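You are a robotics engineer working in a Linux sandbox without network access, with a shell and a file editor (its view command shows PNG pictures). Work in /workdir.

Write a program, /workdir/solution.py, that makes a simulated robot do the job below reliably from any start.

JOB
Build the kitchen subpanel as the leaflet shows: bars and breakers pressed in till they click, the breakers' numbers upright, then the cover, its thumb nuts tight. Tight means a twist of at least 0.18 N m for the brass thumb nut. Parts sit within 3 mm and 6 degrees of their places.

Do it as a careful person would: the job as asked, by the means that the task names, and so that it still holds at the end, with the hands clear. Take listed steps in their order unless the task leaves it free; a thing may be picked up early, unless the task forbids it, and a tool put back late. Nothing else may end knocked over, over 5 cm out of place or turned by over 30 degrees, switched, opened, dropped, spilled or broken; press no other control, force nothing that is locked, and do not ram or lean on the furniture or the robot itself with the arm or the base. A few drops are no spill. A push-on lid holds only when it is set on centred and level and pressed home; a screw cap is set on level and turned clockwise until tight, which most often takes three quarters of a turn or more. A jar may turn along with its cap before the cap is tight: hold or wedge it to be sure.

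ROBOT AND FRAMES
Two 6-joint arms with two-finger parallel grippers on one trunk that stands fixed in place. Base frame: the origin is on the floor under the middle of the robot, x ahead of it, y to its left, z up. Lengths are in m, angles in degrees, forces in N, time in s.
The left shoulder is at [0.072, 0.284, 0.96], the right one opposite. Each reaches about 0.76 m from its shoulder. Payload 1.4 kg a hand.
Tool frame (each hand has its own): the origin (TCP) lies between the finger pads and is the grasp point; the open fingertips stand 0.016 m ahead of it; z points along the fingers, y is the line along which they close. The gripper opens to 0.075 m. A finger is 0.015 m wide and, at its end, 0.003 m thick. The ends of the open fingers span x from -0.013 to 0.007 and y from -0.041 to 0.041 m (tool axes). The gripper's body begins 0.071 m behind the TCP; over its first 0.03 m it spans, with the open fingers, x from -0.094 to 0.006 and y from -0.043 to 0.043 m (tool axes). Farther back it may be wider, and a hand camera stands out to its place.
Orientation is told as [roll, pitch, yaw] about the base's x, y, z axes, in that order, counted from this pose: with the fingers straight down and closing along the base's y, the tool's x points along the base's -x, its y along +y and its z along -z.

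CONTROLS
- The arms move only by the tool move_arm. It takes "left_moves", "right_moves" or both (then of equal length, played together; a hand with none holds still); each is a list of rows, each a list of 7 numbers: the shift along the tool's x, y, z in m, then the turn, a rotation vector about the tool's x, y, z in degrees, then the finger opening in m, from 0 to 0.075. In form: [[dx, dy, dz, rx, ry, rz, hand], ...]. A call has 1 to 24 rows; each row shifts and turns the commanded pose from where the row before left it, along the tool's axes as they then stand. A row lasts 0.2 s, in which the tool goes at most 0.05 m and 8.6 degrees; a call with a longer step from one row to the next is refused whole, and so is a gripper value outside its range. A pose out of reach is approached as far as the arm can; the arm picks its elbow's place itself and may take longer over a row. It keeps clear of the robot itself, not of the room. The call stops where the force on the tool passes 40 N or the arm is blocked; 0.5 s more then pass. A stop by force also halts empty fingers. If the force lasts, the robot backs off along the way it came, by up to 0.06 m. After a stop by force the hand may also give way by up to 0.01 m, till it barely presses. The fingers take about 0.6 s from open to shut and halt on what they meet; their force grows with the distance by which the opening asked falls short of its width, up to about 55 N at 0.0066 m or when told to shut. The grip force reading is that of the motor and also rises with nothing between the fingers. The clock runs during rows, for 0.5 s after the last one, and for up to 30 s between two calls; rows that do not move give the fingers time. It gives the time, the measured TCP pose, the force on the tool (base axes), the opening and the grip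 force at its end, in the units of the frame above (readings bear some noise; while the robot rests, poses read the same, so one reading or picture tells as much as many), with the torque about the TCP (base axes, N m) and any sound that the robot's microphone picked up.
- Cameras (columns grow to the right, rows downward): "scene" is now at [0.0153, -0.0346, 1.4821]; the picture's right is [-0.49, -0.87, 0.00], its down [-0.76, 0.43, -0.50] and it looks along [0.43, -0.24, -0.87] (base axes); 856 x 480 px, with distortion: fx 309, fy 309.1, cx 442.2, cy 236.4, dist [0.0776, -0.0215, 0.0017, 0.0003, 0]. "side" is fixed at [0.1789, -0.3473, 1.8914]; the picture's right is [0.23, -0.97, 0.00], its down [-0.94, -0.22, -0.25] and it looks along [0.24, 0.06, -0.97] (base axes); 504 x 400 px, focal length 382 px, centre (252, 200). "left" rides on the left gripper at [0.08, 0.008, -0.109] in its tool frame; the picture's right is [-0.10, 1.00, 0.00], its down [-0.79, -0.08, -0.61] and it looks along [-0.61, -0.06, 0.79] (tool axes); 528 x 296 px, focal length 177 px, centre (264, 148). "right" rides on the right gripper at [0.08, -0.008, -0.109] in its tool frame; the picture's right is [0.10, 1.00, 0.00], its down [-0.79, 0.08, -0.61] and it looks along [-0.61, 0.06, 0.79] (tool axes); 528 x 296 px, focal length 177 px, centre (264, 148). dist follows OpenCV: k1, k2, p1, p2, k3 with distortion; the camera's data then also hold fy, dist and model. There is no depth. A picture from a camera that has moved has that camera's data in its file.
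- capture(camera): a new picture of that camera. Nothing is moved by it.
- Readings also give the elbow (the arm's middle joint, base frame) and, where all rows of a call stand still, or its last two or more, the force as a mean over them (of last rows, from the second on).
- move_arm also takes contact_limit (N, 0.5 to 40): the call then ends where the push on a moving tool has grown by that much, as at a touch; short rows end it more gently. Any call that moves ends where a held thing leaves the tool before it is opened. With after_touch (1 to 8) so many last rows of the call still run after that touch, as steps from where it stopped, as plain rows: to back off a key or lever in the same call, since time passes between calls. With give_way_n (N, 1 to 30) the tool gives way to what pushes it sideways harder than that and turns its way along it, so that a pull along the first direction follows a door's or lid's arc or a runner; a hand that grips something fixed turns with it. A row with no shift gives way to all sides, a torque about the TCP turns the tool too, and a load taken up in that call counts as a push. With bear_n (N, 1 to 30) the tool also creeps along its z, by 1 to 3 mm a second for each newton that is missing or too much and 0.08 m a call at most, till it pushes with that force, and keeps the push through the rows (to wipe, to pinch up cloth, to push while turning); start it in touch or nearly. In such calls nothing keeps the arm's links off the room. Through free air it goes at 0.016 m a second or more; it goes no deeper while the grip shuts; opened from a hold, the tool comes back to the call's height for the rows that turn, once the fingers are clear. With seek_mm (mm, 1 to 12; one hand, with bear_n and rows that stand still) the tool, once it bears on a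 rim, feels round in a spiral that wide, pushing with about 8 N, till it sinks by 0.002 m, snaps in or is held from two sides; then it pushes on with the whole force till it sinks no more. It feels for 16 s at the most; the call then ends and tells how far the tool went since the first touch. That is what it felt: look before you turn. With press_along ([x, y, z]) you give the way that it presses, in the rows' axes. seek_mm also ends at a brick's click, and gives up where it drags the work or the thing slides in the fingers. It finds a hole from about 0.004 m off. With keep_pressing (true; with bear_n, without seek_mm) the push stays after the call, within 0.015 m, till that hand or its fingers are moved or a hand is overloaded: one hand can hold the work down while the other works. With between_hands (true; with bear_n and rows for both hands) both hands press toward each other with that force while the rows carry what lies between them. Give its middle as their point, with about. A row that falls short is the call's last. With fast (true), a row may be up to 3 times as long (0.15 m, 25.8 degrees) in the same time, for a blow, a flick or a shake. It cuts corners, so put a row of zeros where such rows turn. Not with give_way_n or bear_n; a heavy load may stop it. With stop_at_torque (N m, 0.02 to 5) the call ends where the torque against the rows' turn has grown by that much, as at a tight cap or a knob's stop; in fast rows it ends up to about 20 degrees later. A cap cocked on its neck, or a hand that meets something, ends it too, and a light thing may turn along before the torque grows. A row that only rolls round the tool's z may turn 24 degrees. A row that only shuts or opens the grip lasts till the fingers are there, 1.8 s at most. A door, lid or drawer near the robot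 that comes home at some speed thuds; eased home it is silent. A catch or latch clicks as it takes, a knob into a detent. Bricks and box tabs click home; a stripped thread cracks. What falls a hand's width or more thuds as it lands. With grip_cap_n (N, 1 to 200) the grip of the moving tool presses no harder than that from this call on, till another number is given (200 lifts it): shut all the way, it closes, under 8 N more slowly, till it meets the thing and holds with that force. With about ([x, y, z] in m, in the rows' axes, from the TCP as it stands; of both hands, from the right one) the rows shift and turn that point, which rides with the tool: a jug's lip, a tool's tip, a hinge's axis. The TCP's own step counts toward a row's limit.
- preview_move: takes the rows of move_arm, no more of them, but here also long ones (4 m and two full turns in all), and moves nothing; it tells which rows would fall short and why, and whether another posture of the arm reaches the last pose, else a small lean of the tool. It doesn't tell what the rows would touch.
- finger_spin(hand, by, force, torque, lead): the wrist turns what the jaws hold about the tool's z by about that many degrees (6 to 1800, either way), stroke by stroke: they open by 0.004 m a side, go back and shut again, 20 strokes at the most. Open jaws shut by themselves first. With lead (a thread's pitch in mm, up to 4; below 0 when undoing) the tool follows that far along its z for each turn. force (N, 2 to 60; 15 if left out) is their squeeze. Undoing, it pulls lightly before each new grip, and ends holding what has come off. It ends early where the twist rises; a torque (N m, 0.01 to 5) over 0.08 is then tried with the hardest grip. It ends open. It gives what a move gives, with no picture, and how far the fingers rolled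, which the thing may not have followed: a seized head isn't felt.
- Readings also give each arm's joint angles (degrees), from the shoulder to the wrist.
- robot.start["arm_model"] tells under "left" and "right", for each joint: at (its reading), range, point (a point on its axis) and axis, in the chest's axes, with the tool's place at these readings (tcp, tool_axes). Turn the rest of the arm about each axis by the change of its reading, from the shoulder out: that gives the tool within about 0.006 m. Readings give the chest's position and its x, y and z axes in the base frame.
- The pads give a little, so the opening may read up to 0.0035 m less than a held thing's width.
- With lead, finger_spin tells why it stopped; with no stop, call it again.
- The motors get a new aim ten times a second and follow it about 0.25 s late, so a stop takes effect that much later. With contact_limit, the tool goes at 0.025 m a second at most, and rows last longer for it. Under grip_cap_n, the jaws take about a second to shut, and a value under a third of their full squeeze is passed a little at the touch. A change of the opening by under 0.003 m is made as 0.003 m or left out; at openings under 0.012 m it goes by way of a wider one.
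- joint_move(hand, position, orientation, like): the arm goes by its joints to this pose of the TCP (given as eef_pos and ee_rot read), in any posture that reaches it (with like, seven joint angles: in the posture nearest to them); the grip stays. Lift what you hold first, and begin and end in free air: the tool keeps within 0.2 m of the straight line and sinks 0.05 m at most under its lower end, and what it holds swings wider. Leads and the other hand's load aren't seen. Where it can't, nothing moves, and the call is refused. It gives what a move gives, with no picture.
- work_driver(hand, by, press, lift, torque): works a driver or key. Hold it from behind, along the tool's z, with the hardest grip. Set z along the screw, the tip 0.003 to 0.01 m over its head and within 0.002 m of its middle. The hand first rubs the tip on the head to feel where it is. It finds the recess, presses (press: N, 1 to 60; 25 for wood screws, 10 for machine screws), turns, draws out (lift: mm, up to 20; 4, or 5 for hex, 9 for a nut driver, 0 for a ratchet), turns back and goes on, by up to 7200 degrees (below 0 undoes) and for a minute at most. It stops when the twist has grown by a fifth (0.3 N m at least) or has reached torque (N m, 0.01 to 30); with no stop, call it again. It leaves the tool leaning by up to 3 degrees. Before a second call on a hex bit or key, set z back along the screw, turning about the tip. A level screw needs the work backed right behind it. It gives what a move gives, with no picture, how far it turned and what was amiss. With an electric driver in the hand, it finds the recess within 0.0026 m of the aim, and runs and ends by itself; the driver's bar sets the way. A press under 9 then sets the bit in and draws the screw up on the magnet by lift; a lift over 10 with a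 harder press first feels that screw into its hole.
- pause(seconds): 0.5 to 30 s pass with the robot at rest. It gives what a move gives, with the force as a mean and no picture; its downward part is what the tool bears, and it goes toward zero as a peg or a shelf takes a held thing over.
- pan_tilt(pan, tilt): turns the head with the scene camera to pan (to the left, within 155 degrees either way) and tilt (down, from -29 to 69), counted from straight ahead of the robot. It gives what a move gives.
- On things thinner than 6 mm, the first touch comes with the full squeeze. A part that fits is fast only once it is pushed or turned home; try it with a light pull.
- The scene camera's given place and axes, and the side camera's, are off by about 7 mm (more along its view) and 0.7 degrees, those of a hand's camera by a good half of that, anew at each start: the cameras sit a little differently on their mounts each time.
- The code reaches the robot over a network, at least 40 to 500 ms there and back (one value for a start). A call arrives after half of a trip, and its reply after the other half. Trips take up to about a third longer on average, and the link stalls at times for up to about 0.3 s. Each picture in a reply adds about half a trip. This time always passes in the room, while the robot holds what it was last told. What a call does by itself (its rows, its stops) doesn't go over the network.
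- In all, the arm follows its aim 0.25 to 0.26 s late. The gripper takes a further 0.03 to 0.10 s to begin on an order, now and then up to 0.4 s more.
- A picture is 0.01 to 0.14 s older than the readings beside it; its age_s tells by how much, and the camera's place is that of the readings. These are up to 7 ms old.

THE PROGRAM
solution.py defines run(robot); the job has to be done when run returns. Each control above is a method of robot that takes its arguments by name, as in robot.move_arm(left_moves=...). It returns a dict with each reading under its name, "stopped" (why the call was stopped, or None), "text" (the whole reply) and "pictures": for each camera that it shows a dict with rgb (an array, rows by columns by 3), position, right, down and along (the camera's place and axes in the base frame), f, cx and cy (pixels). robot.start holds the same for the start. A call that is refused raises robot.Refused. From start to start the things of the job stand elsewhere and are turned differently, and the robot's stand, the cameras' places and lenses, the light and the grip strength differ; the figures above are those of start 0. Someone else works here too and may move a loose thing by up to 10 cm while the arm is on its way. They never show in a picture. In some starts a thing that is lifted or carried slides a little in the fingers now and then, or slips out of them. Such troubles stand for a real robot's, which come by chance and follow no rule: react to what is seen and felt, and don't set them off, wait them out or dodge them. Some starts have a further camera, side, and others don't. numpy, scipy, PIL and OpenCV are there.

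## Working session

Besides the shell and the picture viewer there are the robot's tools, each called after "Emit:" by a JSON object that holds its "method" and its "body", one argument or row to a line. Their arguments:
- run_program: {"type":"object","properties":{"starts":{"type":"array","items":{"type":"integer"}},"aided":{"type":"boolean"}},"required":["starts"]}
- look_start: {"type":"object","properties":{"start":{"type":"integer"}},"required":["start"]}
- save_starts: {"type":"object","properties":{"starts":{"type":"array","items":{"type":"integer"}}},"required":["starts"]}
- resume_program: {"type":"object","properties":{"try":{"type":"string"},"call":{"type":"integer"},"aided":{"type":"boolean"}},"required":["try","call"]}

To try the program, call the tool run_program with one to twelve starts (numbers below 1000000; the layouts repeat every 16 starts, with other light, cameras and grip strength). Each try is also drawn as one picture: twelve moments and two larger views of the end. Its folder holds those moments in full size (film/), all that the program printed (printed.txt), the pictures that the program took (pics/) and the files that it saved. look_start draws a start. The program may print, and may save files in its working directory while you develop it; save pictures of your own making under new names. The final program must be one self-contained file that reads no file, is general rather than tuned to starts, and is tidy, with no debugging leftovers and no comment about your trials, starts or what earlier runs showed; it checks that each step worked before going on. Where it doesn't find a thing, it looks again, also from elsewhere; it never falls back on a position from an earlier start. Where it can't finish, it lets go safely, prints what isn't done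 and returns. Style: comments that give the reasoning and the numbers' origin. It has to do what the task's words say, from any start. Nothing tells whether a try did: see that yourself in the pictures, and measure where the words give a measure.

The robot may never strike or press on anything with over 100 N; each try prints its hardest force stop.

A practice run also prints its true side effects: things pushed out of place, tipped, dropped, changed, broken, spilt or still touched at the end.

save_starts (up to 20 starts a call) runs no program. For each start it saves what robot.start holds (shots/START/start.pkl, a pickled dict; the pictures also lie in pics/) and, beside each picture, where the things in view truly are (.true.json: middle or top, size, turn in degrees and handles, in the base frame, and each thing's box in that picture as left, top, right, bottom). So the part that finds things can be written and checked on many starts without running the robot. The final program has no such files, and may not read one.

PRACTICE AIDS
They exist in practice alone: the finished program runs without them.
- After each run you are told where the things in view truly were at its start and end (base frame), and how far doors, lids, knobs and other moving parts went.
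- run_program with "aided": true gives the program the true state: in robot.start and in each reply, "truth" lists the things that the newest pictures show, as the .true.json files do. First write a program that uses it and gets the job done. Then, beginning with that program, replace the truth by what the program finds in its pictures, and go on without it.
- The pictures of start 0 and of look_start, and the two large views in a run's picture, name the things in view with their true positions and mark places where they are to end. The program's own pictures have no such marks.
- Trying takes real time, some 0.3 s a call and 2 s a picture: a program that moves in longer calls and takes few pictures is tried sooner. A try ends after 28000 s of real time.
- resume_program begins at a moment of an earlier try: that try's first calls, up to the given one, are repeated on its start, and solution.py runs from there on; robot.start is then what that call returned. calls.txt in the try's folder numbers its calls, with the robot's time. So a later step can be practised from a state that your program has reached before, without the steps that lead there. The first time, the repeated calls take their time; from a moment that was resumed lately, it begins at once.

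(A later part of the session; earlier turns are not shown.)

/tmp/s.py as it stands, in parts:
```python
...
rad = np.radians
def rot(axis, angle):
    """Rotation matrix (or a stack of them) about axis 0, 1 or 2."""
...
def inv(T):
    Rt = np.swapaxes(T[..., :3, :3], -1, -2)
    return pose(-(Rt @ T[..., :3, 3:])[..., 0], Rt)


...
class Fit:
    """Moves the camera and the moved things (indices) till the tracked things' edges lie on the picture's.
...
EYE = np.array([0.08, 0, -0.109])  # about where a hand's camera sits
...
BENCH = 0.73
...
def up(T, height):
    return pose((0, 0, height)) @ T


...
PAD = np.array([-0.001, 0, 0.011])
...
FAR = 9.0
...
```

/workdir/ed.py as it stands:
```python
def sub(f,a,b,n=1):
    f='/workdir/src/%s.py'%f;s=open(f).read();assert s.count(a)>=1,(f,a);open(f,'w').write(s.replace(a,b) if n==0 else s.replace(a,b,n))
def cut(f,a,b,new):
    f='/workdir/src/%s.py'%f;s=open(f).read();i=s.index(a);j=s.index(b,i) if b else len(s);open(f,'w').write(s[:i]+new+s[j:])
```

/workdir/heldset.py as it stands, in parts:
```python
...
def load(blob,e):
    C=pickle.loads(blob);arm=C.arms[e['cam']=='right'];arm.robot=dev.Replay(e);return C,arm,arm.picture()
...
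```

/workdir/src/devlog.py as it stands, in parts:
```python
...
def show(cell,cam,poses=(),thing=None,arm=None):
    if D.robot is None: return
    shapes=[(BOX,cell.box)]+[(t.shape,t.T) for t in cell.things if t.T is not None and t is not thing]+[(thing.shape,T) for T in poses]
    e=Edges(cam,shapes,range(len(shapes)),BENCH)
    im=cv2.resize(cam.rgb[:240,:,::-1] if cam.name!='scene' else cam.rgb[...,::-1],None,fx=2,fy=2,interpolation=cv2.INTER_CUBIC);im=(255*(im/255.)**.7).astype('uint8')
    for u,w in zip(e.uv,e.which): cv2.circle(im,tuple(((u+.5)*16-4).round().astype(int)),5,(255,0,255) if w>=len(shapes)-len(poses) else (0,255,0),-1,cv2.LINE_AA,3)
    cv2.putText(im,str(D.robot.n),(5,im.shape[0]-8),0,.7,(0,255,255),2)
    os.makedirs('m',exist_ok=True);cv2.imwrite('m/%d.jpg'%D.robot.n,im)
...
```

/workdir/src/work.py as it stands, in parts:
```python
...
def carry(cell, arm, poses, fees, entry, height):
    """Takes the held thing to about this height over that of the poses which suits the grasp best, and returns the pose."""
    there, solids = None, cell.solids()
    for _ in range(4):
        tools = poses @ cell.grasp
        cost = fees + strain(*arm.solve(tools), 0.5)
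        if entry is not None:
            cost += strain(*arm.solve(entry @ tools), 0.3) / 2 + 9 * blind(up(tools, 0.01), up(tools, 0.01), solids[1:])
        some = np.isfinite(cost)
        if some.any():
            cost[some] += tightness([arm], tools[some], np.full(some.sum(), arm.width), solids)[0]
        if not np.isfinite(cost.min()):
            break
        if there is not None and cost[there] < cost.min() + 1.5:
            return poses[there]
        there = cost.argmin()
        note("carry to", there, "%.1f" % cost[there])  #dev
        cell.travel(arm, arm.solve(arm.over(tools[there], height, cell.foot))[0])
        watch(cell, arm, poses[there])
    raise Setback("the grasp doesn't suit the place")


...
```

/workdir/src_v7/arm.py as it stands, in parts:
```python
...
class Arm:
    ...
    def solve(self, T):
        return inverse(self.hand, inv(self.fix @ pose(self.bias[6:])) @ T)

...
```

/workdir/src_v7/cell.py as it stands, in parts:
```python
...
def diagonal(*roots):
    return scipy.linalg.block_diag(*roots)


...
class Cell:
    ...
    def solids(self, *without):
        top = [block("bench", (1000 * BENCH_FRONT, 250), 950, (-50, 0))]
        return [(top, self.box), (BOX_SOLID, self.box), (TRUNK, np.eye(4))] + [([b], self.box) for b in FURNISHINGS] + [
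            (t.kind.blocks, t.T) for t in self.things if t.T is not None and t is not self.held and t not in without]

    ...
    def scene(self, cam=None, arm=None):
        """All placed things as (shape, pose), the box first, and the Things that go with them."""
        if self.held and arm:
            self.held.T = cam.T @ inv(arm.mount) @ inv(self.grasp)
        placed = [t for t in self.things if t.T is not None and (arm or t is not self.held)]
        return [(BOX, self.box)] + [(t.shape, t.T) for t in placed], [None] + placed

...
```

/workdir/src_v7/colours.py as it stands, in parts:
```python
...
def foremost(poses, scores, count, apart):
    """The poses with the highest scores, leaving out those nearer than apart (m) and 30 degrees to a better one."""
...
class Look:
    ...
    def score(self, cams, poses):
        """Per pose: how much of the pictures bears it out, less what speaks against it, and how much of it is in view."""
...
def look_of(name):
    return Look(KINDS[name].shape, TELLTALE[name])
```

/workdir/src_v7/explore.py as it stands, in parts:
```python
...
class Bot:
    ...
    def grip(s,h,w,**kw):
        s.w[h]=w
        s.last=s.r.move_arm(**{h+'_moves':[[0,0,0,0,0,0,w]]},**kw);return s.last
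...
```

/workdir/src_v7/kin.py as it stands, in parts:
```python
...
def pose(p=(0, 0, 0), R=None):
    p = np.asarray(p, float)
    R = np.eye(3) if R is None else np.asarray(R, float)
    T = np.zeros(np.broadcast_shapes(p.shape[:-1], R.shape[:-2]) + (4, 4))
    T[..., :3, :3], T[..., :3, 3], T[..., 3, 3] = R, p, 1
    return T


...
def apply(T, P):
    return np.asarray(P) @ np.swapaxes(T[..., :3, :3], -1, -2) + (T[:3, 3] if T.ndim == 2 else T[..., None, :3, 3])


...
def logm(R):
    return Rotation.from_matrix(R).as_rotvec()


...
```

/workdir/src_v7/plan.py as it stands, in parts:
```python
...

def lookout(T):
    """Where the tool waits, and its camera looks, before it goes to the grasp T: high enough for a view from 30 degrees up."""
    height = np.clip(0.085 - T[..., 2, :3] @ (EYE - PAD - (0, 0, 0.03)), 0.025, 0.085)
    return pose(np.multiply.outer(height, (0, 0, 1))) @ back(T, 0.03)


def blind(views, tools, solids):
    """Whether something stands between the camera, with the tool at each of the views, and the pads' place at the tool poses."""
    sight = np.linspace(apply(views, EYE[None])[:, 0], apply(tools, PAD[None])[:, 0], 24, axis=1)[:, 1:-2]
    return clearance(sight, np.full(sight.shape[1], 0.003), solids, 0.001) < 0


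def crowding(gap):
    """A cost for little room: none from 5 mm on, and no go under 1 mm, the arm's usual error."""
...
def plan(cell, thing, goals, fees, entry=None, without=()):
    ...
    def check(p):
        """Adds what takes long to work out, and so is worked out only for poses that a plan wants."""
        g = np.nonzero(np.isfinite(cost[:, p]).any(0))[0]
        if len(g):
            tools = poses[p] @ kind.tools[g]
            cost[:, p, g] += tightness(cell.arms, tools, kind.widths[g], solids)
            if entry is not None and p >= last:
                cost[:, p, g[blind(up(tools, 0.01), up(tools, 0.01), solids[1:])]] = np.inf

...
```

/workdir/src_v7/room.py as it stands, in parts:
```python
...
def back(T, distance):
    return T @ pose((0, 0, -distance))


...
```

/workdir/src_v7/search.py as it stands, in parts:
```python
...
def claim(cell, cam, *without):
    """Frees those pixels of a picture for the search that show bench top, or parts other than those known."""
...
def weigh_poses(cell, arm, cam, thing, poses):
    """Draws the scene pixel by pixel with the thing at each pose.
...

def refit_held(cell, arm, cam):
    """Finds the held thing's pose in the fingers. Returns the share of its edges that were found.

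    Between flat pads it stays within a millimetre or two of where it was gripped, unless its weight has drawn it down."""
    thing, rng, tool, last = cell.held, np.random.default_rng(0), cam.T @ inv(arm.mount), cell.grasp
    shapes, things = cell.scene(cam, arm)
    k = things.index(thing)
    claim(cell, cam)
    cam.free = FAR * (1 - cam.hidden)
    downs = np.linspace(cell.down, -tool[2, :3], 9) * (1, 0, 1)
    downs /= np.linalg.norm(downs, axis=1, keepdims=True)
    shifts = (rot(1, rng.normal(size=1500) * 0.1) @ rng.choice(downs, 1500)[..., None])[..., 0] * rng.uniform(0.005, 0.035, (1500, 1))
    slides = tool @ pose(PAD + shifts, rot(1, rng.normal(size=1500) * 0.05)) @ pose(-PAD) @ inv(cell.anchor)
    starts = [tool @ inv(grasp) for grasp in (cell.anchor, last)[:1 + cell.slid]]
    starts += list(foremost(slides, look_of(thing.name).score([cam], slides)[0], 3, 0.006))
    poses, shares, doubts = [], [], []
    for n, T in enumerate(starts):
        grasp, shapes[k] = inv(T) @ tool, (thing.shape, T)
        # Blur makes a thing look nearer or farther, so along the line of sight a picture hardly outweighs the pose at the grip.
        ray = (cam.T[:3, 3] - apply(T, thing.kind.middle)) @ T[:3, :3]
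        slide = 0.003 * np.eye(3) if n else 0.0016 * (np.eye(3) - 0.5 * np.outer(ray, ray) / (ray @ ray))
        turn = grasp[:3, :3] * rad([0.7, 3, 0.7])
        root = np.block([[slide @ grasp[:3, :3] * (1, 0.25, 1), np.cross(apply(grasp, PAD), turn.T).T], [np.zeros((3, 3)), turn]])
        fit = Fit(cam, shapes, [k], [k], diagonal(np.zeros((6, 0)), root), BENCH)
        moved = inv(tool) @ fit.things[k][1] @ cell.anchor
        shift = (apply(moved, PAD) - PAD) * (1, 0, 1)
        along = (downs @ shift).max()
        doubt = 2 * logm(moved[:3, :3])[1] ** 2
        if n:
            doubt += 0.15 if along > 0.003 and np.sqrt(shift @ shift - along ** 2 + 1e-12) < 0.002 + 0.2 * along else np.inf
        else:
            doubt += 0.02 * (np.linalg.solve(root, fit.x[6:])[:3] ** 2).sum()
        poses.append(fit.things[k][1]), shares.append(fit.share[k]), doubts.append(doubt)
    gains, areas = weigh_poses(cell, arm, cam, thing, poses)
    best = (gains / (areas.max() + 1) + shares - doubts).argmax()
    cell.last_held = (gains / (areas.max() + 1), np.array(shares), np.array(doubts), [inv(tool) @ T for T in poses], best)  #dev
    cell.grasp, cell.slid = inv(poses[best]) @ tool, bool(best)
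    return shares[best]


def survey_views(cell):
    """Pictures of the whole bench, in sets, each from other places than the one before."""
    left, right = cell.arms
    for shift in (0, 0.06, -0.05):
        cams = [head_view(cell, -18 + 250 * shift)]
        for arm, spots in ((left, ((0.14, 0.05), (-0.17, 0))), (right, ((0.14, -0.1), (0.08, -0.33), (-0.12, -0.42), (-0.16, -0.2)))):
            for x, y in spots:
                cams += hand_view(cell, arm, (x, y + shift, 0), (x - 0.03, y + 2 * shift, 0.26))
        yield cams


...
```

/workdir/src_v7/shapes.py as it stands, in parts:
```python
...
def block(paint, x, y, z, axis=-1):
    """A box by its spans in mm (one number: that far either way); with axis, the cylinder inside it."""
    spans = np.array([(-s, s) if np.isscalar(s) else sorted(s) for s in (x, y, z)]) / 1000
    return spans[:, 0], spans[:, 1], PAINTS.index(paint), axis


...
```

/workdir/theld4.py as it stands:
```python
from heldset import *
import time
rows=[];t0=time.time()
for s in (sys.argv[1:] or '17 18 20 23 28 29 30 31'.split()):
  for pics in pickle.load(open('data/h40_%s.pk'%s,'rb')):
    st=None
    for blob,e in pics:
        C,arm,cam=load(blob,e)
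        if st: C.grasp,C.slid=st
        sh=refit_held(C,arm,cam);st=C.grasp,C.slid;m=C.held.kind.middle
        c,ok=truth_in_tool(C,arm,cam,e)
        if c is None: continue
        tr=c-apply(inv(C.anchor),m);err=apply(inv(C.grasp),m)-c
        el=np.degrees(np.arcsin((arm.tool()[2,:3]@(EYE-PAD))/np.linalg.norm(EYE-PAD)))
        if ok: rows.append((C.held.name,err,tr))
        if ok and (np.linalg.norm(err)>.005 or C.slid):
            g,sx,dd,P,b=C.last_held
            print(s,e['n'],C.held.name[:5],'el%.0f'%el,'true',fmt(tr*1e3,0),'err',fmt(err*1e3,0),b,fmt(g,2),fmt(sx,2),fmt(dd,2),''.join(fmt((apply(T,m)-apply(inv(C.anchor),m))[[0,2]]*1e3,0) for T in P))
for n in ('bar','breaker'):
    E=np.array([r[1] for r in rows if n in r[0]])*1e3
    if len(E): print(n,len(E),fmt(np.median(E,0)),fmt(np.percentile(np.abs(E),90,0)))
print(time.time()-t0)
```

View /workdir/v/a.png

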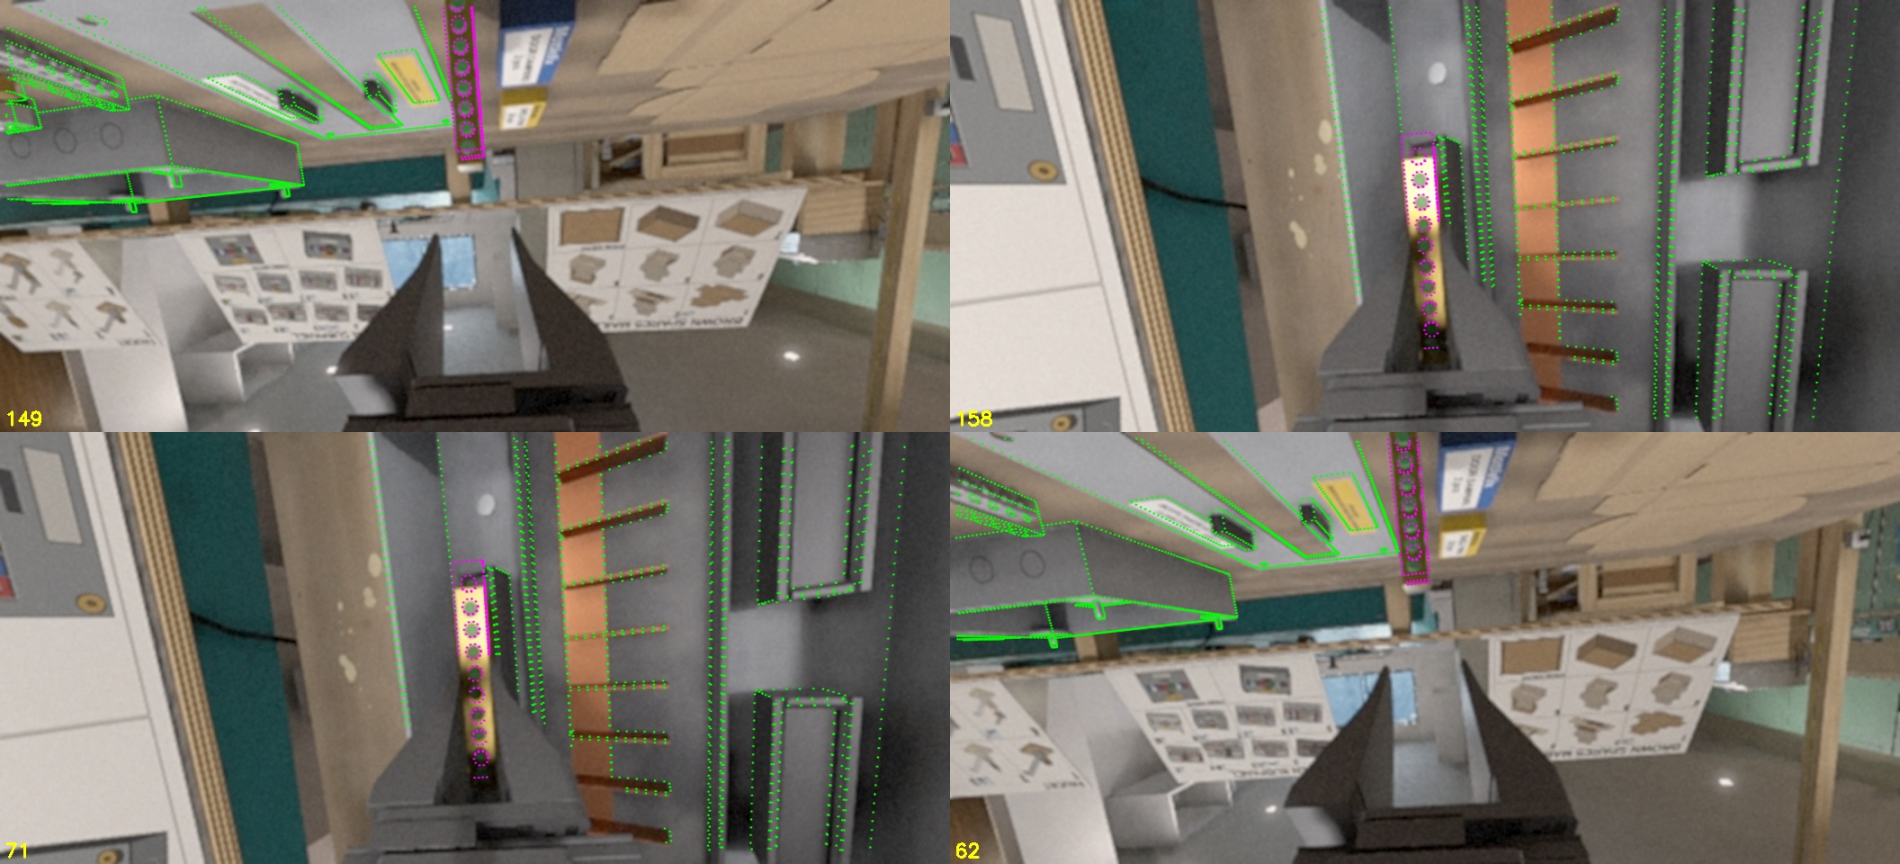

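```bash
cd /workdir; cat > q1.py <<'E'
from heldset import *
run=sys.argv[1]
def ents(run):
    f=open(glob.glob('runs/%s*/log.pk'%run)[0],'rb')
    while True:
        try: yield pickle.load(f)
        except EOFError: return
for e in ents(run):
    if e.get('n') in map(int,sys.argv[3:]):
        print(e['n'],e.get('cam'),[ (x['name'],x.get('centre'),x.get('size')) for x in e.get('truth',[]) if sys.argv[2] in x['name']])
E
cat src/tap.py; python q1.py 040_start30 ground 45 62 149 325; python - <<'E'
from heldset import *
for n in (146,):
    C=pickle.load(open('runs/040_start30/c/%d.cell'%n,'rb'));print(C.box[:3,3],[ (t.name,t.middle) for t in C.things if 'ground' in t.name])
E
head -30 runs/040_start30/notes.txt | cut -c1-200
```

```text
"""Development only: records calls and pictures."""
import pickle,zlib,time
import numpy as np
class Tap:
    def __init__(s,r):
        s.r=r;s.start=r.start;s.Refused=r.Refused;s.last=r.start;s.f=open('log.pk','wb');s.tag='';s.truth=None;s.n=0;s.t0=time.time();s.slim={k:v for k,v in r.start.items() if k not in('pictures','truth')}
    def note(s,**kw):
        pickle.dump(dict(kw,n=s.n),s.f);s.f.flush()
    def __getattr__(s,name):
        def call(**kw):
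            r=getattr(s.r,name)(**kw);s.n+=1
            if name=='capture':
                s.truth=r.get('truth')
                s.note(call=name,cam=kw['camera'],tag=s.tag,pic=r['pictures'][kw['camera']],truth=r.get('truth'),last=s.slim)
            else:
                s.slim={k:v for k,v in r.items() if k not in('pictures','truth')};s.last=r
                s.note(call=name,tag=s.tag,kw=kw,r=s.slim)
            return r
        return call
45 left [('long brass ground bar', [0.469, -0.047, 0.737], [0.1, 0.014, 0.024])]
62 left [('long brass ground bar', [0.411, 0.494, 0.78], [0.1, 0.014, 0.024])]
149 left [('long brass ground bar', [0.413, 0.492, 0.78], [0.1, 0.014, 0.024])]
325 left [('long brass ground bar', [0.414, 0.496, 0.78], [0.1, 0.014, 0.024])]
[0.5993 0.0634 0.73  ] [('ground bar', array([0.3974, 0.5037, 0.78  ]))]
40 t108 missing []
40 t108 saved ground bar cpu 50 rss 364
40 t108 next ground bar 8.7 0.1
40 t108 plan ground bar S[469 -34]-lz30/60-E-lx60/38-U
45 t152 examine ground bar [0.70 0.70 0.69 0.69] [0.54 0.54 0.54 0.54] [1235] 2 True [0 0 -0 -0 0 -180]
45 t152 close located 1175 0.52 [1.1 -1.2 -1.6] [-0.1 0.1 -0.2]
49 t160 gripped [-2.7 1.2 0.3 0.0 -0.4 0.2] w 23.3 of 24.0, open 36 [-1 3 20]
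50 t161 carry to 0 0.0
52 t167 watch [18.7 -7.9 21.6 -1.5 -5.5 -0.1] held 0.54 [1.3 -0.0 0.8 -0.2 -0.8 -0.3]  0 0.00 T[4.3 0.0 -3.5]
57 t175 down [0.2 2.6 2.9 0.9 -0.2 0.1] [0.7 3.1 2.3 1.3 0.4 -0.1] [2.2 3.6 3.6 1.6 0.2 -0.0]
59 t178 saved ground bar cpu 55 rss 364
59 t178 next ground bar 6.2 0.0
59 t178 plan ground bar E[405 506]-lx60/38-U
62 t184 examine ground bar [0.92] [0.47] [1322] 0 True [2 0 1 0 -1 -0]
62 t184 close located 611 0.43 [-0.2 1.1 1.0] [0.1 0.9 0.2]
68 t194 gripped [-0.0 -0.8 0.8 -0.6 0.3 -0.6] w 13.4 of 14.0, open 34 [0 0 40]
69 t196 carry to 12 4.5
71 t201 watch [0.3 0.3 10.8 1.8 -0.9 -0.4] held 0.53 [-2.7 -0.4 -2.0 0.1 0.7 -0.4]  1296 0.56 T[3.3 10.0 -6.5]
76 t207 watch [2.4 0.5 -0.6 1.0 -1.1 0.9] held 0.48 [-2.4 -0.4 -1.8 0.1 0.6 -0.4]  1292 0.57 T[3.6 9.6 -6.0]
79 t211 watch [9.5 2.0 -12.6 2.9 -1.2 2.2] held 0.47 [4.3 -0.2 -13.5 0.2 3.0 -0.1] slid 1296 0.58 T[-2.5 7.6 6.0]
85 t218 watch [-7.4 1.6 12.1 -0.9 -0.6 -0.5] held 0.43 [-1.8 -0.2 -1.2 0.2 1.5 -0.5]  1414 0.60 T[3.3 8.0 -7.8]
92 t236 worked [4.2 -3.0 1.8 0.7]
93 t236 watch [-4.7 -2.4 19.6 -2.5 -0.8 -2.2] held 0.47 [-2.5 -0.1 -1.7 0.3 0.9 -0.6]  1405 0.62 T[3.3 8.7 -7.3]
96 t239 watch [1.1 1.2 1.0 -0.2 -0.1 0.2] held 0.51 [-2.9 -0.3 -2.0 0.2 0.9 -0.4]  1325 0.60 T[3.8 9.6 -6.7]
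100 t244 watch [0.5 1.0 1.4 -0.6 -0.1 0.3] held 0.42 [-1.8 -0.4 -1.4 0.1 1.0 -0.3]  1329 0.59 T[3.4 8.7 -7.2]
108 t262 worked [-0.7 -13.5 -8.1 -8.6]
109 t262 watch [2.8 -10.9 10.8 -2.5 -1.8 -1.9] held 0.41 [-2.0 -0.4 -1.4 0.1 1.1 -0.4]  1324 0.57 T[4.0 8.2 -7.4]
115 t269 watch [1.6 2.0 1.0 -0.6 -0.8 0.7] held 0.41 [-1.4 -0.4 -1.1 0.0 1.0 -0.4]  1315 0.59 T[3.3 7.8 -6.7]
120 t276 watch [-0.7 -1.9 2.4 -1.9 -0.2 0.2] held 0.48 [-2.3 -0.2 -1.6 0.2 0.9 -0.5]  1338 0.58 T[3.6 9.4 -7.2]
125 t282 watch [5.9 3.5 -6.0 3.6 -0.9 2.6] held 0.47 [1.8 -0.2 -10.4 0.2 5.7 -0.2] slid 1340 0.59 T[-0.9 8.2 2.4]
```

```bash
cd /workdir; cp -r src src_v8; python - <<'E'
from ed import *
cut('search','def refit_held','def survey_views','''def refit_held(cell, arm, cam):
    """Finds the held thing's pose in the fingers. Returns the share of its edges that were found.

    Between flat pads it stays within a millimetre or two of where it was gripped, unless its weight has drawn it down."""
    thing, rng, tool = cell.held, np.random.default_rng(0), cam.T @ inv(arm.mount)
    shapes, things = cell.scene(cam, arm)
    k, gripped = things.index(thing), tool @ inv(cell.anchor)
    claim(cell, cam)
    cam.free = FAR * (1 - cam.hidden)
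    downs = np.linspace(cell.down, -tool[2, :3], 9) * (1, 0, 1)
    downs /= np.linalg.norm(downs, axis=1, keepdims=True)
    shifts = (rot(1, rng.normal(size=1500) * 0.1) @ rng.choice(downs, 1500)[..., None])[..., 0] * rng.uniform(0.005, 0.035, (1500, 1))
    slides = tool @ pose(PAD + shifts, rot(1, rng.normal(size=1500) * 0.05)) @ pose(-PAD) @ inv(cell.anchor)
    # A bar's screws repeat every 10 mm, so it may have been gripped that far from where it seemed to be.
    firm = [gripped @ pose((0, y, 0)) for y in (0, 0.01, -0.01)[:3 if "bar" in thing.name and abs(cell.anchor[1, 1]) < 0.5 else 1]]
    starts = firm + [tool @ inv(cell.grasp)] * cell.slid + list(foremost(slides, look_of(thing.name).score([cam], slides)[0], 3, 0.006))
    poses, shares, doubts = [], [], []
    for n, T in enumerate(starts):
        grasp, shapes[k] = inv(T) @ tool, (thing.shape, T)
        # Blur makes a thing look nearer or farther, so along the line of sight a picture hardly outweighs the pose at the grip.
        ray = (cam.T[:3, 3] - apply(T, thing.kind.middle)) @ T[:3, :3]
        slide = 0.0016 * (np.eye(3) - 0.5 * np.outer(ray, ray) / (ray @ ray)) if n < len(firm) else 0.003 * np.eye(3)
        turn = grasp[:3, :3] * rad([0.7, 3, 0.7])
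        root = np.block([[slide @ grasp[:3, :3] * (1, 0.25, 1), np.cross(apply(grasp, PAD), turn.T).T], [np.zeros((3, 3)), turn]])
        fit = Fit(cam, shapes, [k], [k], diagonal(np.zeros((6, 0)), root), BENCH)
        moved = inv(tool) @ fit.things[k][1] @ cell.anchor
        shift = (apply(moved, PAD) - PAD) * (1, 0, 1)
        along = (downs @ shift).max()
        doubt = 2 * logm(moved[:3, :3])[1] ** 2
        if n < len(firm):
            doubt += 0.08 * bool(n) + 0.02 * (np.linalg.solve(root, fit.x[6:])[:3] ** 2).sum()
        else:
            doubt += 0.15 if along > 0.003 and np.sqrt(shift @ shift - along ** 2 + 1e-12) < 0.002 + 0.2 * along else np.inf
        poses.append(fit.things[k][1]), shares.append(fit.share[k]), doubts.append(doubt)
    gains, areas = weigh_poses(cell, arm, cam, thing, poses)
    best = (gains / (areas.max() + 1) + shares - doubts).argmax()
    cell.last_held = (gains / (areas.max() + 1), np.array(shares), np.array(doubts), [inv(tool) @ T for T in poses], best)  #dev
    cell.grasp, cell.slid = inv(poses[best]) @ tool, int(best >= len(firm))
    if not cell.slid:
        cell.anchor = inv(firm[best]) @ tool
    return shares[best]


''')
cut('plan','def lookout','def blind','''def lookout(T):
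    """Where the tool waits before it goes to the grasp T: its camera high enough to see the thing's foot from 30 degrees up."""
    height = np.clip(BENCH + 0.095 - T[..., 2, 3] - T[..., 2, :3] @ (EYE - (0, 0, 0.03)), 0.025, 0.085)
    return pose(np.multiply.outer(height, (0, 0, 1))) @ back(T, 0.03)


def squint(tools, solids):
    """A cost for a poor view while a part is fitted: from under 45 degrees up, errors along the line of sight hardly show."""
    rise = np.arcsin(tools[:, 2, :3] @ (EYE - PAD) / np.linalg.norm(EYE - PAD))
    return (np.maximum(rad(45) - rise, 0) / rad(12)) ** 2 + 12 * blind(up(tools, 0.01), up(tools, 0.01), solids[1:])


''')
sub('plan','''cost[:, p, g[blind(up(tools, 0.01), up(tools, 0.01), solids[1:])]] = np.inf''','''cost[:, p, g] += squint(tools, solids)''')
sub('work','''+ 9 * blind(up(tools, 0.01), up(tools, 0.01), solids[1:])''','''+ squint(tools, solids)''')
E
sed -i 's/if st: C.grasp,C.slid=st/A0=C.anchor if st is None else A0\n        if st: C.grasp,C.slid,C.anchor=st/; s/st=C.grasp,C.slid;/st=C.grasp,C.slid,C.anchor;/; s/tr=c-apply(inv(C.anchor),m)/tr=c-apply(inv(A0),m)/; s/apply(T,m)-apply(inv(C.anchor),m)/apply(T,m)-apply(inv(A0),m)/; s/if ok and (np.linalg.norm(err)>.005 or C.slid)/if ok and el>28 and (np.linalg.norm(err)>.005 or C.last_held[4])/' theld4.py
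(python theld4.py 17 18 20 23 > o1 &) ; python theld4.py 28 29 30 31 > o2; sleep 20; cat o1 o2 | cut -c1-230
```

```text
17 136 groun el68 true [-10 0 3] err [2 -0 -8] 1 [0.80 1.02 0.54 0.91 0.75 1.02] [0.47 0.37 0.40 0.36 0.32 0.48] [0.07 0.10 0.15 0.17 0.17 inf] [2 2][-8 -5][11 7][-16 24][-9 33][-12 11]
17 158 groun el67 true [-9 0 3] err [2 -0 -8] 2 [0.84 0.58 1.05 1.07 0.91 0.76] [0.47 0.41 0.36 0.56 0.34 0.30] [0.09 0.15 0.10 inf 0.15 0.16] [3 2][11 7][-8 -4][-12 8][-16 27][-7 28]
20 342 groun el72 true [-8 -1 1] err [1 1 -4] 2 [0.83 0.55 1.10 0.88 0.70 0.57] [0.61 0.55 0.72 0.39 0.28 0.28] [0.07 0.14 0.14 0.15 0.16 0.17] [2 2][11 7][-7 -4][-15 21][-7 27][-9 33]
20 344 groun el65 true [-8 -1 2] err [0 1 -1] 4 [1.17 0.91 0.93 0.92 1.19 1.09] [0.73 0.59 0.65 0.40 0.86 0.66] [0.08 0.16 0.17 0.16 0.15 0.17] [-7 -4][2 2][-15 -8][-16 22][-8 1][-11 9]
23 511 neutr el84 true [2 1 -10] err [-1 -0 8] 0 [1.68 1.27 1.33 1.64 1.60 1.31] [0.80 0.69 0.66 0.70 0.72 0.54] [0.05 0.13 0.13 inf 0.24 0.15] [0 -2][-10 -6][8 3][-0 0][-0 3][-9 12]
bar 109 [-1.1 0.0 0.6] [7.7 0.9 8.5]
127.65537881851196
30 71 groun el65 true [-10 0 3] err [3 0 -7] 1 [0.72 0.92 0.45 0.76 0.58 0.70] [0.53 0.51 0.45 0.46 0.33 0.22] [0.10 0.15 0.18 0.15 0.15 0.15] [2 2][-7 -4][11 7][-6 14][1 23][-11 34]
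30 76 groun el64 true [-10 -0 3] err [3 1 -5] 4 [0.93 0.73 0.71 0.55 0.96 0.47] [0.51 0.45 0.48 0.44 0.60 0.49] [0.06 0.14 0.17 0.15 0.15 0.18] [-7 -4][-16 -9][2 2][4 19][-6 -2][9 13]
30 79 groun el63 true [-9 -0 4] err [3 1 -6] 4 [0.97 0.73 0.75 1.02 1.02 0.62 0.85] [0.52 0.42 0.44 0.60 0.60 0.36 0.41] [0.05 0.13 0.13 0.15 0.15 0.15 0.16] [-7 -4][-16 -9][1 1][-6 -2][-6 -2][2 20][-7 14]
30 85 groun el64 true [-10 1 4] err [4 -0 -5] 3 [0.99 0.77 0.76 1.03 0.82 0.83 1.03] [0.50 0.42 0.43 0.61 0.37 0.38 0.60] [0.04 0.12 0.12 0.15 0.19 0.15 0.15] [-7 -4][-16 -9][1 1][-6 -2][-18 28][-11 21][-6 -2]
30 158 groun el65 true [-10 0 -1] err [2 -0 -3] 2 [0.74 0.46 0.96 0.72 0.48 0.71] [0.51 0.44 0.60 0.18 0.17 0.18] [0.01 0.10 0.09 0.16 0.20 0.15] [1 0][10 5][-8 -4][-19 28][-6 34][-20 25]
30 227 groun el61 true [-10 0 7] err [2 -0 -8] 2 [0.85 0.58 1.07 0.89 0.87 0.86] [0.59 0.55 0.71 0.43 0.42 0.65] [0.07 0.14 0.15 0.15 0.15 0.15] [1 3][11 6][-9 -1][-13 24][-14 28][1 6]
30 247 groun el60 true [-11 0 9] err [2 -0 -12] 1 [0.71 0.90 0.46 0.78 0.78 0.17] [0.44 0.55 0.44 0.67 0.39 0.55] [0.01 0.09 0.09 0.15 0.15 0.18] [-0 1][-9 -2][9 5][-4 18][-15 30][17 21]
30 252 groun el60 true [-11 0 10] err [0 -0 -3] 4 [0.94 0.74 0.69 0.92 0.98 0.83] [0.65 0.52 0.51 0.73 0.80 0.54] [0.05 0.13 0.13 0.18 0.15 0.17] [-9 -1][-17 -5][1 2][-11 15][-11 7][-14 26]
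30 257 groun el60 true [-10 -0 9] err [-0 1 -1] 6 [1.12 0.93 0.86 1.16 0.95 1.13 1.17] [0.62 0.50 0.48 0.79 0.56 0.75 0.79] [0.05 0.14 0.13 0.15 0.15 0.18 0.15] [-9 -1][-17 -5][1 2][-11 8][-7 22][-11 13][-11 8]
30 262 groun el58 true [-11 -0 9] err [-0 1 -2] 3 [1.14 0.92 0.86 1.15 0.91 0.93 1.15] [0.65 0.58 0.53 0.80 0.68 0.44 0.78] [0.07 0.15 0.14 0.15 0.15 0.15 0.16] [-9 -1][-17 -5][1 2][-11 8][-3 15][-15 27][-11 6]
30 332 groun el64 true [-10 -1 0] err [2 1 -4] 1 [0.34 0.55 0.07 -0.20 0.40 0.43] [0.44 0.58 0.34 0.29 0.22 0.33] [0.03 0.11 0.11 0.15 0.15 0.16] [1 1][-8 -4][10 6][18 11][-14 26][-10 13]
30 422 groun el64 true [-9 0 -1] err [1 -0 -3] 2 [0.35 0.03 0.62 0.49 0.48 0.45] [0.39 0.31 0.56 0.19 0.20 0.28] [0.01 0.09 0.09 0.15 0.15 0.15] [0 1][9 6][-8 -5][-24 27][-17 22][-10 12]
31 46 groun el84 true [-1 0 0] err [2 -0 5] 3 [1.05 0.98 0.92 1.08 0.84 0.96] [0.54 0.40 0.50 0.87 0.42 0.59] [0.00 0.09 0.09 0.17 0.16 0.15] [-1 -0][6 -8][-6 8][1 6][-5 2][-6 8]
31 374 groun el68 true [3 0 -5] err [-2 -0 5] 0 [1.26 0.96 1.00 0.96 1.01 0.88] [0.62 0.53 0.50 0.37 0.40 0.31] [0.02 0.10 0.08 0.15 0.15 0.15] [0 -0][-10 -6][9 4][5 9][-2 15][-3 30]
bar 103 [-0.4 -0.1 0.3] [2.4 0.7 4.6]
114.78210592269897
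```

```bash
cd /workdir; grep -n "def squint" -A5 src/plan.py; grep -h "worked" -A1 runs/040_start*/notes.txt | grep -v "^--" | paste - - | sed 's/held.*T\[/T[/; s/ t[0-9]* / /g' | cut -c1-150 | head -70
```

```text
10:def squint(tools, solids):
11-    """A cost for a poor view while a part is fitted: from under 45 degrees up, errors along the line of sight hardly show."""
12-    rise = np.arcsin(tools[:, 2, :3] @ (EYE - PAD) / np.linalg.norm(EYE - PAD))
13-    return (np.maximum(rad(45) - rise, 0) / rad(12)) ** 2 + 12 * blind(up(tools, 0.01), up(tools, 0.01), solids[1:])
14-
15-
101 worked [5.5 -2.1 2.3 1.7]	102 watch [0.4 5.2 6.6 4.2 0.8 0.7] T[2.1 -2.3 -2.8]
222 worked [9.0 1.8 9.4 7.9]	223 watch [-0.8 8.7 4.2 1.7 -0.6 0.8] T[1.5 -6.3 0.6]
234 worked [8.8 1.9 9.4 7.2]	235 watch [0.6 8.1 4.1 2.4 -0.0 1.0] T[1.0 -5.6 -0.3]
252 worked [6.0 -0.8 6.2 6.2]	253 watch [-1.8 7.1 2.9 0.3 -0.5 0.5] T[1.5 -6.0 1.0]
301 worked [7.6 2.3 7.5 6.4]	302 watch [3.6 4.9 -0.9 0.5 0.1 2.2] T[-0.1 -4.6 1.2]
317 worked [6.3 0.8 6.2 5.1]	318 watch [3.2 4.6 -1.3 0.5 0.2 -0.6] T[-0.8 -4.5 1.6]
332 worked [5.9 1.1 6.0 4.9]	333 watch [3.2 5.7 -1.3 1.3 -1.5 0.6] T[-0.4 -5.4 0.7]
371 worked [11.9 1.6 7.9 6.4]	372 watch [2.1 5.8 -1.1 1.1 0.8 0.5] T[-0.8 -5.6 1.4]
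394 worked [7.9 2.3 8.2 7.4]	395 watch [2.2 6.2 -0.3 1.2 -1.3 0.5] T[-0.5 -5.9 1.7]
417 worked [6.5 0.7 6.3 4.9]	418 watch [2.0 6.1 -0.7 0.5 -0.7 0.2] T[-0.4 -6.0 1.1]
463 worked [8.5 1.8 9.1 8.7]	464 watch [-1.3 10.1 2.3 2.5 -0.7 1.7] T[1.0 -7.5 1.6]
485 worked [8.9 1.7 9.2 8.2]	486 watch [-0.5 9.4 2.1 3.6 -0.2 0.9] T[1.1 -5.6 1.8]
510 worked [8.1 2.2 8.3 6.6]	511 watch [0.9 8.4 4.8 -0.7 -1.3 0.5] T[-0.1 -8.5 -0.9]
610 worked [14.7 5.5 10.3 9.2]	611 watch [3.5 4.9 -5.6 -2.8 1.6 0.8] T[-2.4 -6.4 7.8]
623 worked [12.5 -5.1 11.9 8.7]	624 watch [-24.1 13.4 -2.8 6.6 3.6 4.2] T[-0.3 -9.1 3.0]
640 worked [10.8 5.6 10.6 10.0]	641 watch [4.3 4.8 -5.9 -5.2 -0.5 -1.9] T[-2.7 -6.0 6.3]
688 worked [10.4 4.9 12.0 9.9]	689 watch [1.2 10.4 -1.8 1.3 2.5 0.6] T[-0.3 -10.1 5.0]
713 worked [7.6 -1.6 8.5 7.2]	714 watch [1.0 8.3 1.7 0.9 -0.4 -0.0] T[-0.5 -10.1 1.7]
737 worked [12.6 7.3 11.6 9.6]	738 watch [2.4 10.4 -1.0 3.0 -0.1 1.3] T[0.1 -10.7 1.4]
773 worked [14.1 7.1 13.0 11.2]	774 watch [-0.3 10.9 1.9 1.6 -0.2 1.0] T[0.8 -10.5 2.4]
789 worked [11.1 5.4 9.7 8.1]	790 watch [0.0 9.7 2.0 1.8 0.1 0.7] T[0.4 -10.3 2.3]
812 worked [9.2 2.6 8.4 6.6]	813 watch [-3.7 8.3 3.6 1.9 0.4 2.0] T[0.0 -10.9 2.7]
859 worked [18.6 5.5 17.3 14.8]	860 watch [-20.4 15.9 -9.3 -2.8 4.3 0.4] T[-1.0 -8.6 6.4]
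875 worked [12.2 4.0 8.4 6.7]	876 watch [4.0 4.3 -4.9 -3.5 -1.0 0.2] T[-2.3 -5.9 8.3]
888 worked [6.2 0.7 4.7 2.7]	889 watch [0.9 2.0 1.1 -0.8 1.0 -1.7] T[-2.6 -6.3 9.2]
994 worked [9.3 1.2 12.3 10.7]	995 watch [3.6 13.4 6.8 0.9 -0.8 1.9] T[-0.5 -0.2 -0.8]
1008 worked [14.9 4.1 14.0 11.9]	1009 watch [0.2 13.2 5.4 2.7 -0.7 1.6] T[-0.2 -0.6 -0.4]
1033 worked [1.0 -3.2 1.0 0.1]	1034 watch [0.8 0.6 2.0 0.6 0.3 0.8] T[-0.8 -0.5 0.0]
1124 worked [-1.1 -4.4 -1.0 -2.9]	1125 watch [3.8 -3.0 6.2 1.1 -2.5 0.1] T[-0.2 0.3 -0.2]
1149 worked [2.1 -1.9 1.1 -0.1]	1150 watch [0.1 -0.5 1.6 0.9 -0.1 0.7] T[-0.1 -0.3 0.4]
66 worked [6.6 1.2 6.6 5.5]	67 watch [-0.2 3.9 5.0 2.7 0.9 0.8] T[0.6 -1.3 -0.2]
108 worked [3.9 -11.6 3.9 2.2]	109 watch [9.6 1.0 5.8 -1.4 -1.3 0.0] T[-0.3 0.9 0.2]
122 worked [2.1 -3.0 1.6 -0.7]	123 watch [0.3 -0.6 2.0 0.9 0.4 -0.4] T[-0.3 -0.2 -0.0]
194 worked [2.2 -3.1 2.3 0.8]	195 watch [0.1 0.5 1.8 1.4 1.0 0.6] T[-0.3 -0.2 0.2]
144 worked [7.8 0.2 10.5 8.0]	145 watch [1.6 8.7 1.7 -1.7 -1.3 0.2] T[-0.5 -21.0 1.5]
192 worked [7.5 1.5 7.4 6.1]	193 watch [2.8 4.7 -0.8 0.9 -0.5 -0.2] T[-0.1 -4.6 2.4]
212 worked [6.7 0.9 6.6 5.3]	213 watch [3.8 5.0 1.1 0.7 0.3 0.4] T[-0.2 -4.8 2.4]
233 worked [6.3 -0.0 6.1 3.2]	234 watch [2.6 4.0 0.2 0.7 -1.2 1.2] T[-0.7 -3.8 2.4]
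276 worked [6.1 -0.7 6.1 4.9]	277 watch [2.9 3.4 1.3 0.8 -1.0 -0.5] T[-0.1 -3.3 1.3]
296 worked [5.9 -0.2 5.9 4.9]	297 watch [4.2 3.6 1.9 1.0 -1.5 -0.1] T[-0.3 -3.4 1.8]
316 worked [6.9 -0.0 6.2 4.7]	317 watch [7.1 5.0 7.3 1.4 -1.2 0.4] T[-0.2 -3.7 1.3]
382 worked [8.2 1.8 8.1 6.3]	383 watch [4.5 5.2 2.4 0.2 -0.1 0.6] T[0.2 -4.2 1.4]
407 worked [8.0 0.3 5.8 4.3]	408 watch [2.3 3.8 -0.4 1.1 -0.1 -0.4] T[-0.6 -3.6 1.2]
453 worked [4.2 -0.5 4.0 3.2]	454 watch [0.2 2.6 1.2 0.2 0.5 -0.1] T[-0.3 -2.6 0.8]
510 worked [-0.7 -15.3 -11.0 -12.0]	511 watch [5.2 -14.4 8.9 -3.8 -1.4 -1.2] T[-0.0 -1.4 -1.8]
525 worked [3.4 -0.4 3.4 1.2]	526 watch [0.1 0.5 3.4 -0.3 0.7 0.4] T[-0.2 -1.6 -1.4]
130 worked [3.3 -1.1 3.4 1.0]	131 watch [2.6 -0.2 1.5 -0.5 -0.3 0.1] T[0.0 0.1 0.1]
209 worked [-0.6 -5.4 -1.7 -3.0]	210 watch [4.0 -3.0 5.8 0.1 -1.1 -0.6] T[0.3 -0.0 0.2]
224 worked [7.0 -2.1 2.0 0.5]	225 watch [5.5 -0.1 7.0 0.3 -0.8 0.1] T[0.7 0.2 -0.0]
244 worked [2.9 -1.9 2.5 0.9]	245 watch [0.2 0.6 1.3 0.6 0.2 -0.1] T[-0.2 -0.5 -0.3]
544 worked [3.6 -0.9 3.9 1.8]	545 watch [-0.1 -0.6 0.7 -0.8 0.1 -0.5] T[0.1 0.4 0.3]
82 worked [0.9 -11.7 -6.6 -7.4]	83 watch [1.8 -9.6 6.1 -4.2 0.3 -0.3] T[-0.2 -1.2 -2.3]
107 worked [0.5 -5.8 2.2 -0.7]	108 watch [1.1 -3.4 4.0 -1.8 0.6 -0.3] T[1.4 1.0 -0.2]
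129 worked [4.1 -2.9 3.8 0.7]	130 watch [0.4 0.4 4.4 0.6 -0.5 0.4] T[0.3 -0.2 -0.6]
228 worked [2.3 -2.3 2.4 0.3]	229 watch [0.6 -2.3 6.7 -3.3 0.8 0.2] T[0.8 -0.3 -2.9]
241 worked [3.1 -3.7 2.8 0.3]	242 watch [-0.7 -1.3 4.8 -0.6 0.6 -0.2] T[1.2 0.2 -1.0]
263 worked [4.7 -6.6 2.0 -0.9]	264 watch [-1.8 0.4 6.5 1.6 -0.7 0.2] T[1.6 0.9 -2.6]
356 worked [1.9 -2.3 1.7 0.0]	357 watch [2.8 -0.6 -1.0 -0.7 0.2 -0.5] T[-0.3 -0.6 1.3]
376 worked [3.4 -2.1 2.4 0.4]	377 watch [2.4 0.2 -0.9 0.6 -0.3 0.4] T[-0.8 -0.1 1.2]
412 worked [4.4 -1.0 4.5 2.1]	413 watch [0.0 0.1 1.3 -0.0 -0.3 -0.2] T[0.0 -0.1 0.7]
466 worked [0.8 -3.2 1.2 -0.6]	467 watch [-0.4 -0.8 1.5 -0.3 0.8 -0.7] T[0.3 0.8 0.5]
118 worked [1.3 -4.6 0.8 -1.1]	119 watch [0.6 -2.4 3.2 -1.3 1.1 -0.5] T[-0.2 -0.9 0.5]
184 worked [2.4 -2.3 2.3 0.6]	185 watch [-0.1 0.3 1.6 -0.3 0.5 -0.9] T[-0.0 -0.3 0.4]
285 worked [3.5 -0.9 3.5 2.6]	286 watch [-0.1 1.2 1.7 -0.2 1.2 -0.6] T[-0.2 -1.3 0.3]
92 worked [4.2 -3.0 1.8 0.7]	93 watch [-4.7 -2.4 19.6 -2.5 -0.8 -2.2] T[3.3 8.7 -7.3]
108 worked [-0.7 -13.5 -8.1 -8.6]	109 watch [2.8 -10.9 10.8 -2.5 -1.8 -1.9] T[4.0 8.2 -7.4]
134 worked [7.0 -8.0 -2.7 -3.2]	135 watch [2.3 -7.1 0.5 2.5 -0.7 0.8] T[-0.7 7.7 0.8]
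169 worked [0.5 -12.7 -6.8 -7.4]	170 watch [0.7 -9.5 4.2 -0.9 -0.7 -1.2] T[2.0 9.2 -2.9]
188 worked [1.4 -12.2 -6.0 -6.5]	189 watch [1.8 -9.5 5.1 0.2 -1.0 -0.4] T[1.9 9.5 -2.9]
205 worked [1.8 -11.7 -6.0 -6.8]	206 watch [1.4 -10.0 4.3 -1.6 -1.2 -0.8] T[2.3 9.6 -3.0]
```

```bash
cd /workdir; python ev.py 040_start23 | cut -c1-260 | head -70
```

```text
040_start23 42:dragx3 80:GRSlz70/20Elx60/34U d 99:GRElx60/34U P14* 149:NEUrx30/30Ulx0/0U 153:replan 153:NESly50/40Ulx0/0U d 174:NEUlx0/0U P14* 257:NEUrx30/30U 271:!fingers missed 273:NEUrx30/30U 276:replan 276:drag 288:NESrz50/40Erx50/40Ulx20/20U d 308:NEErx50
```

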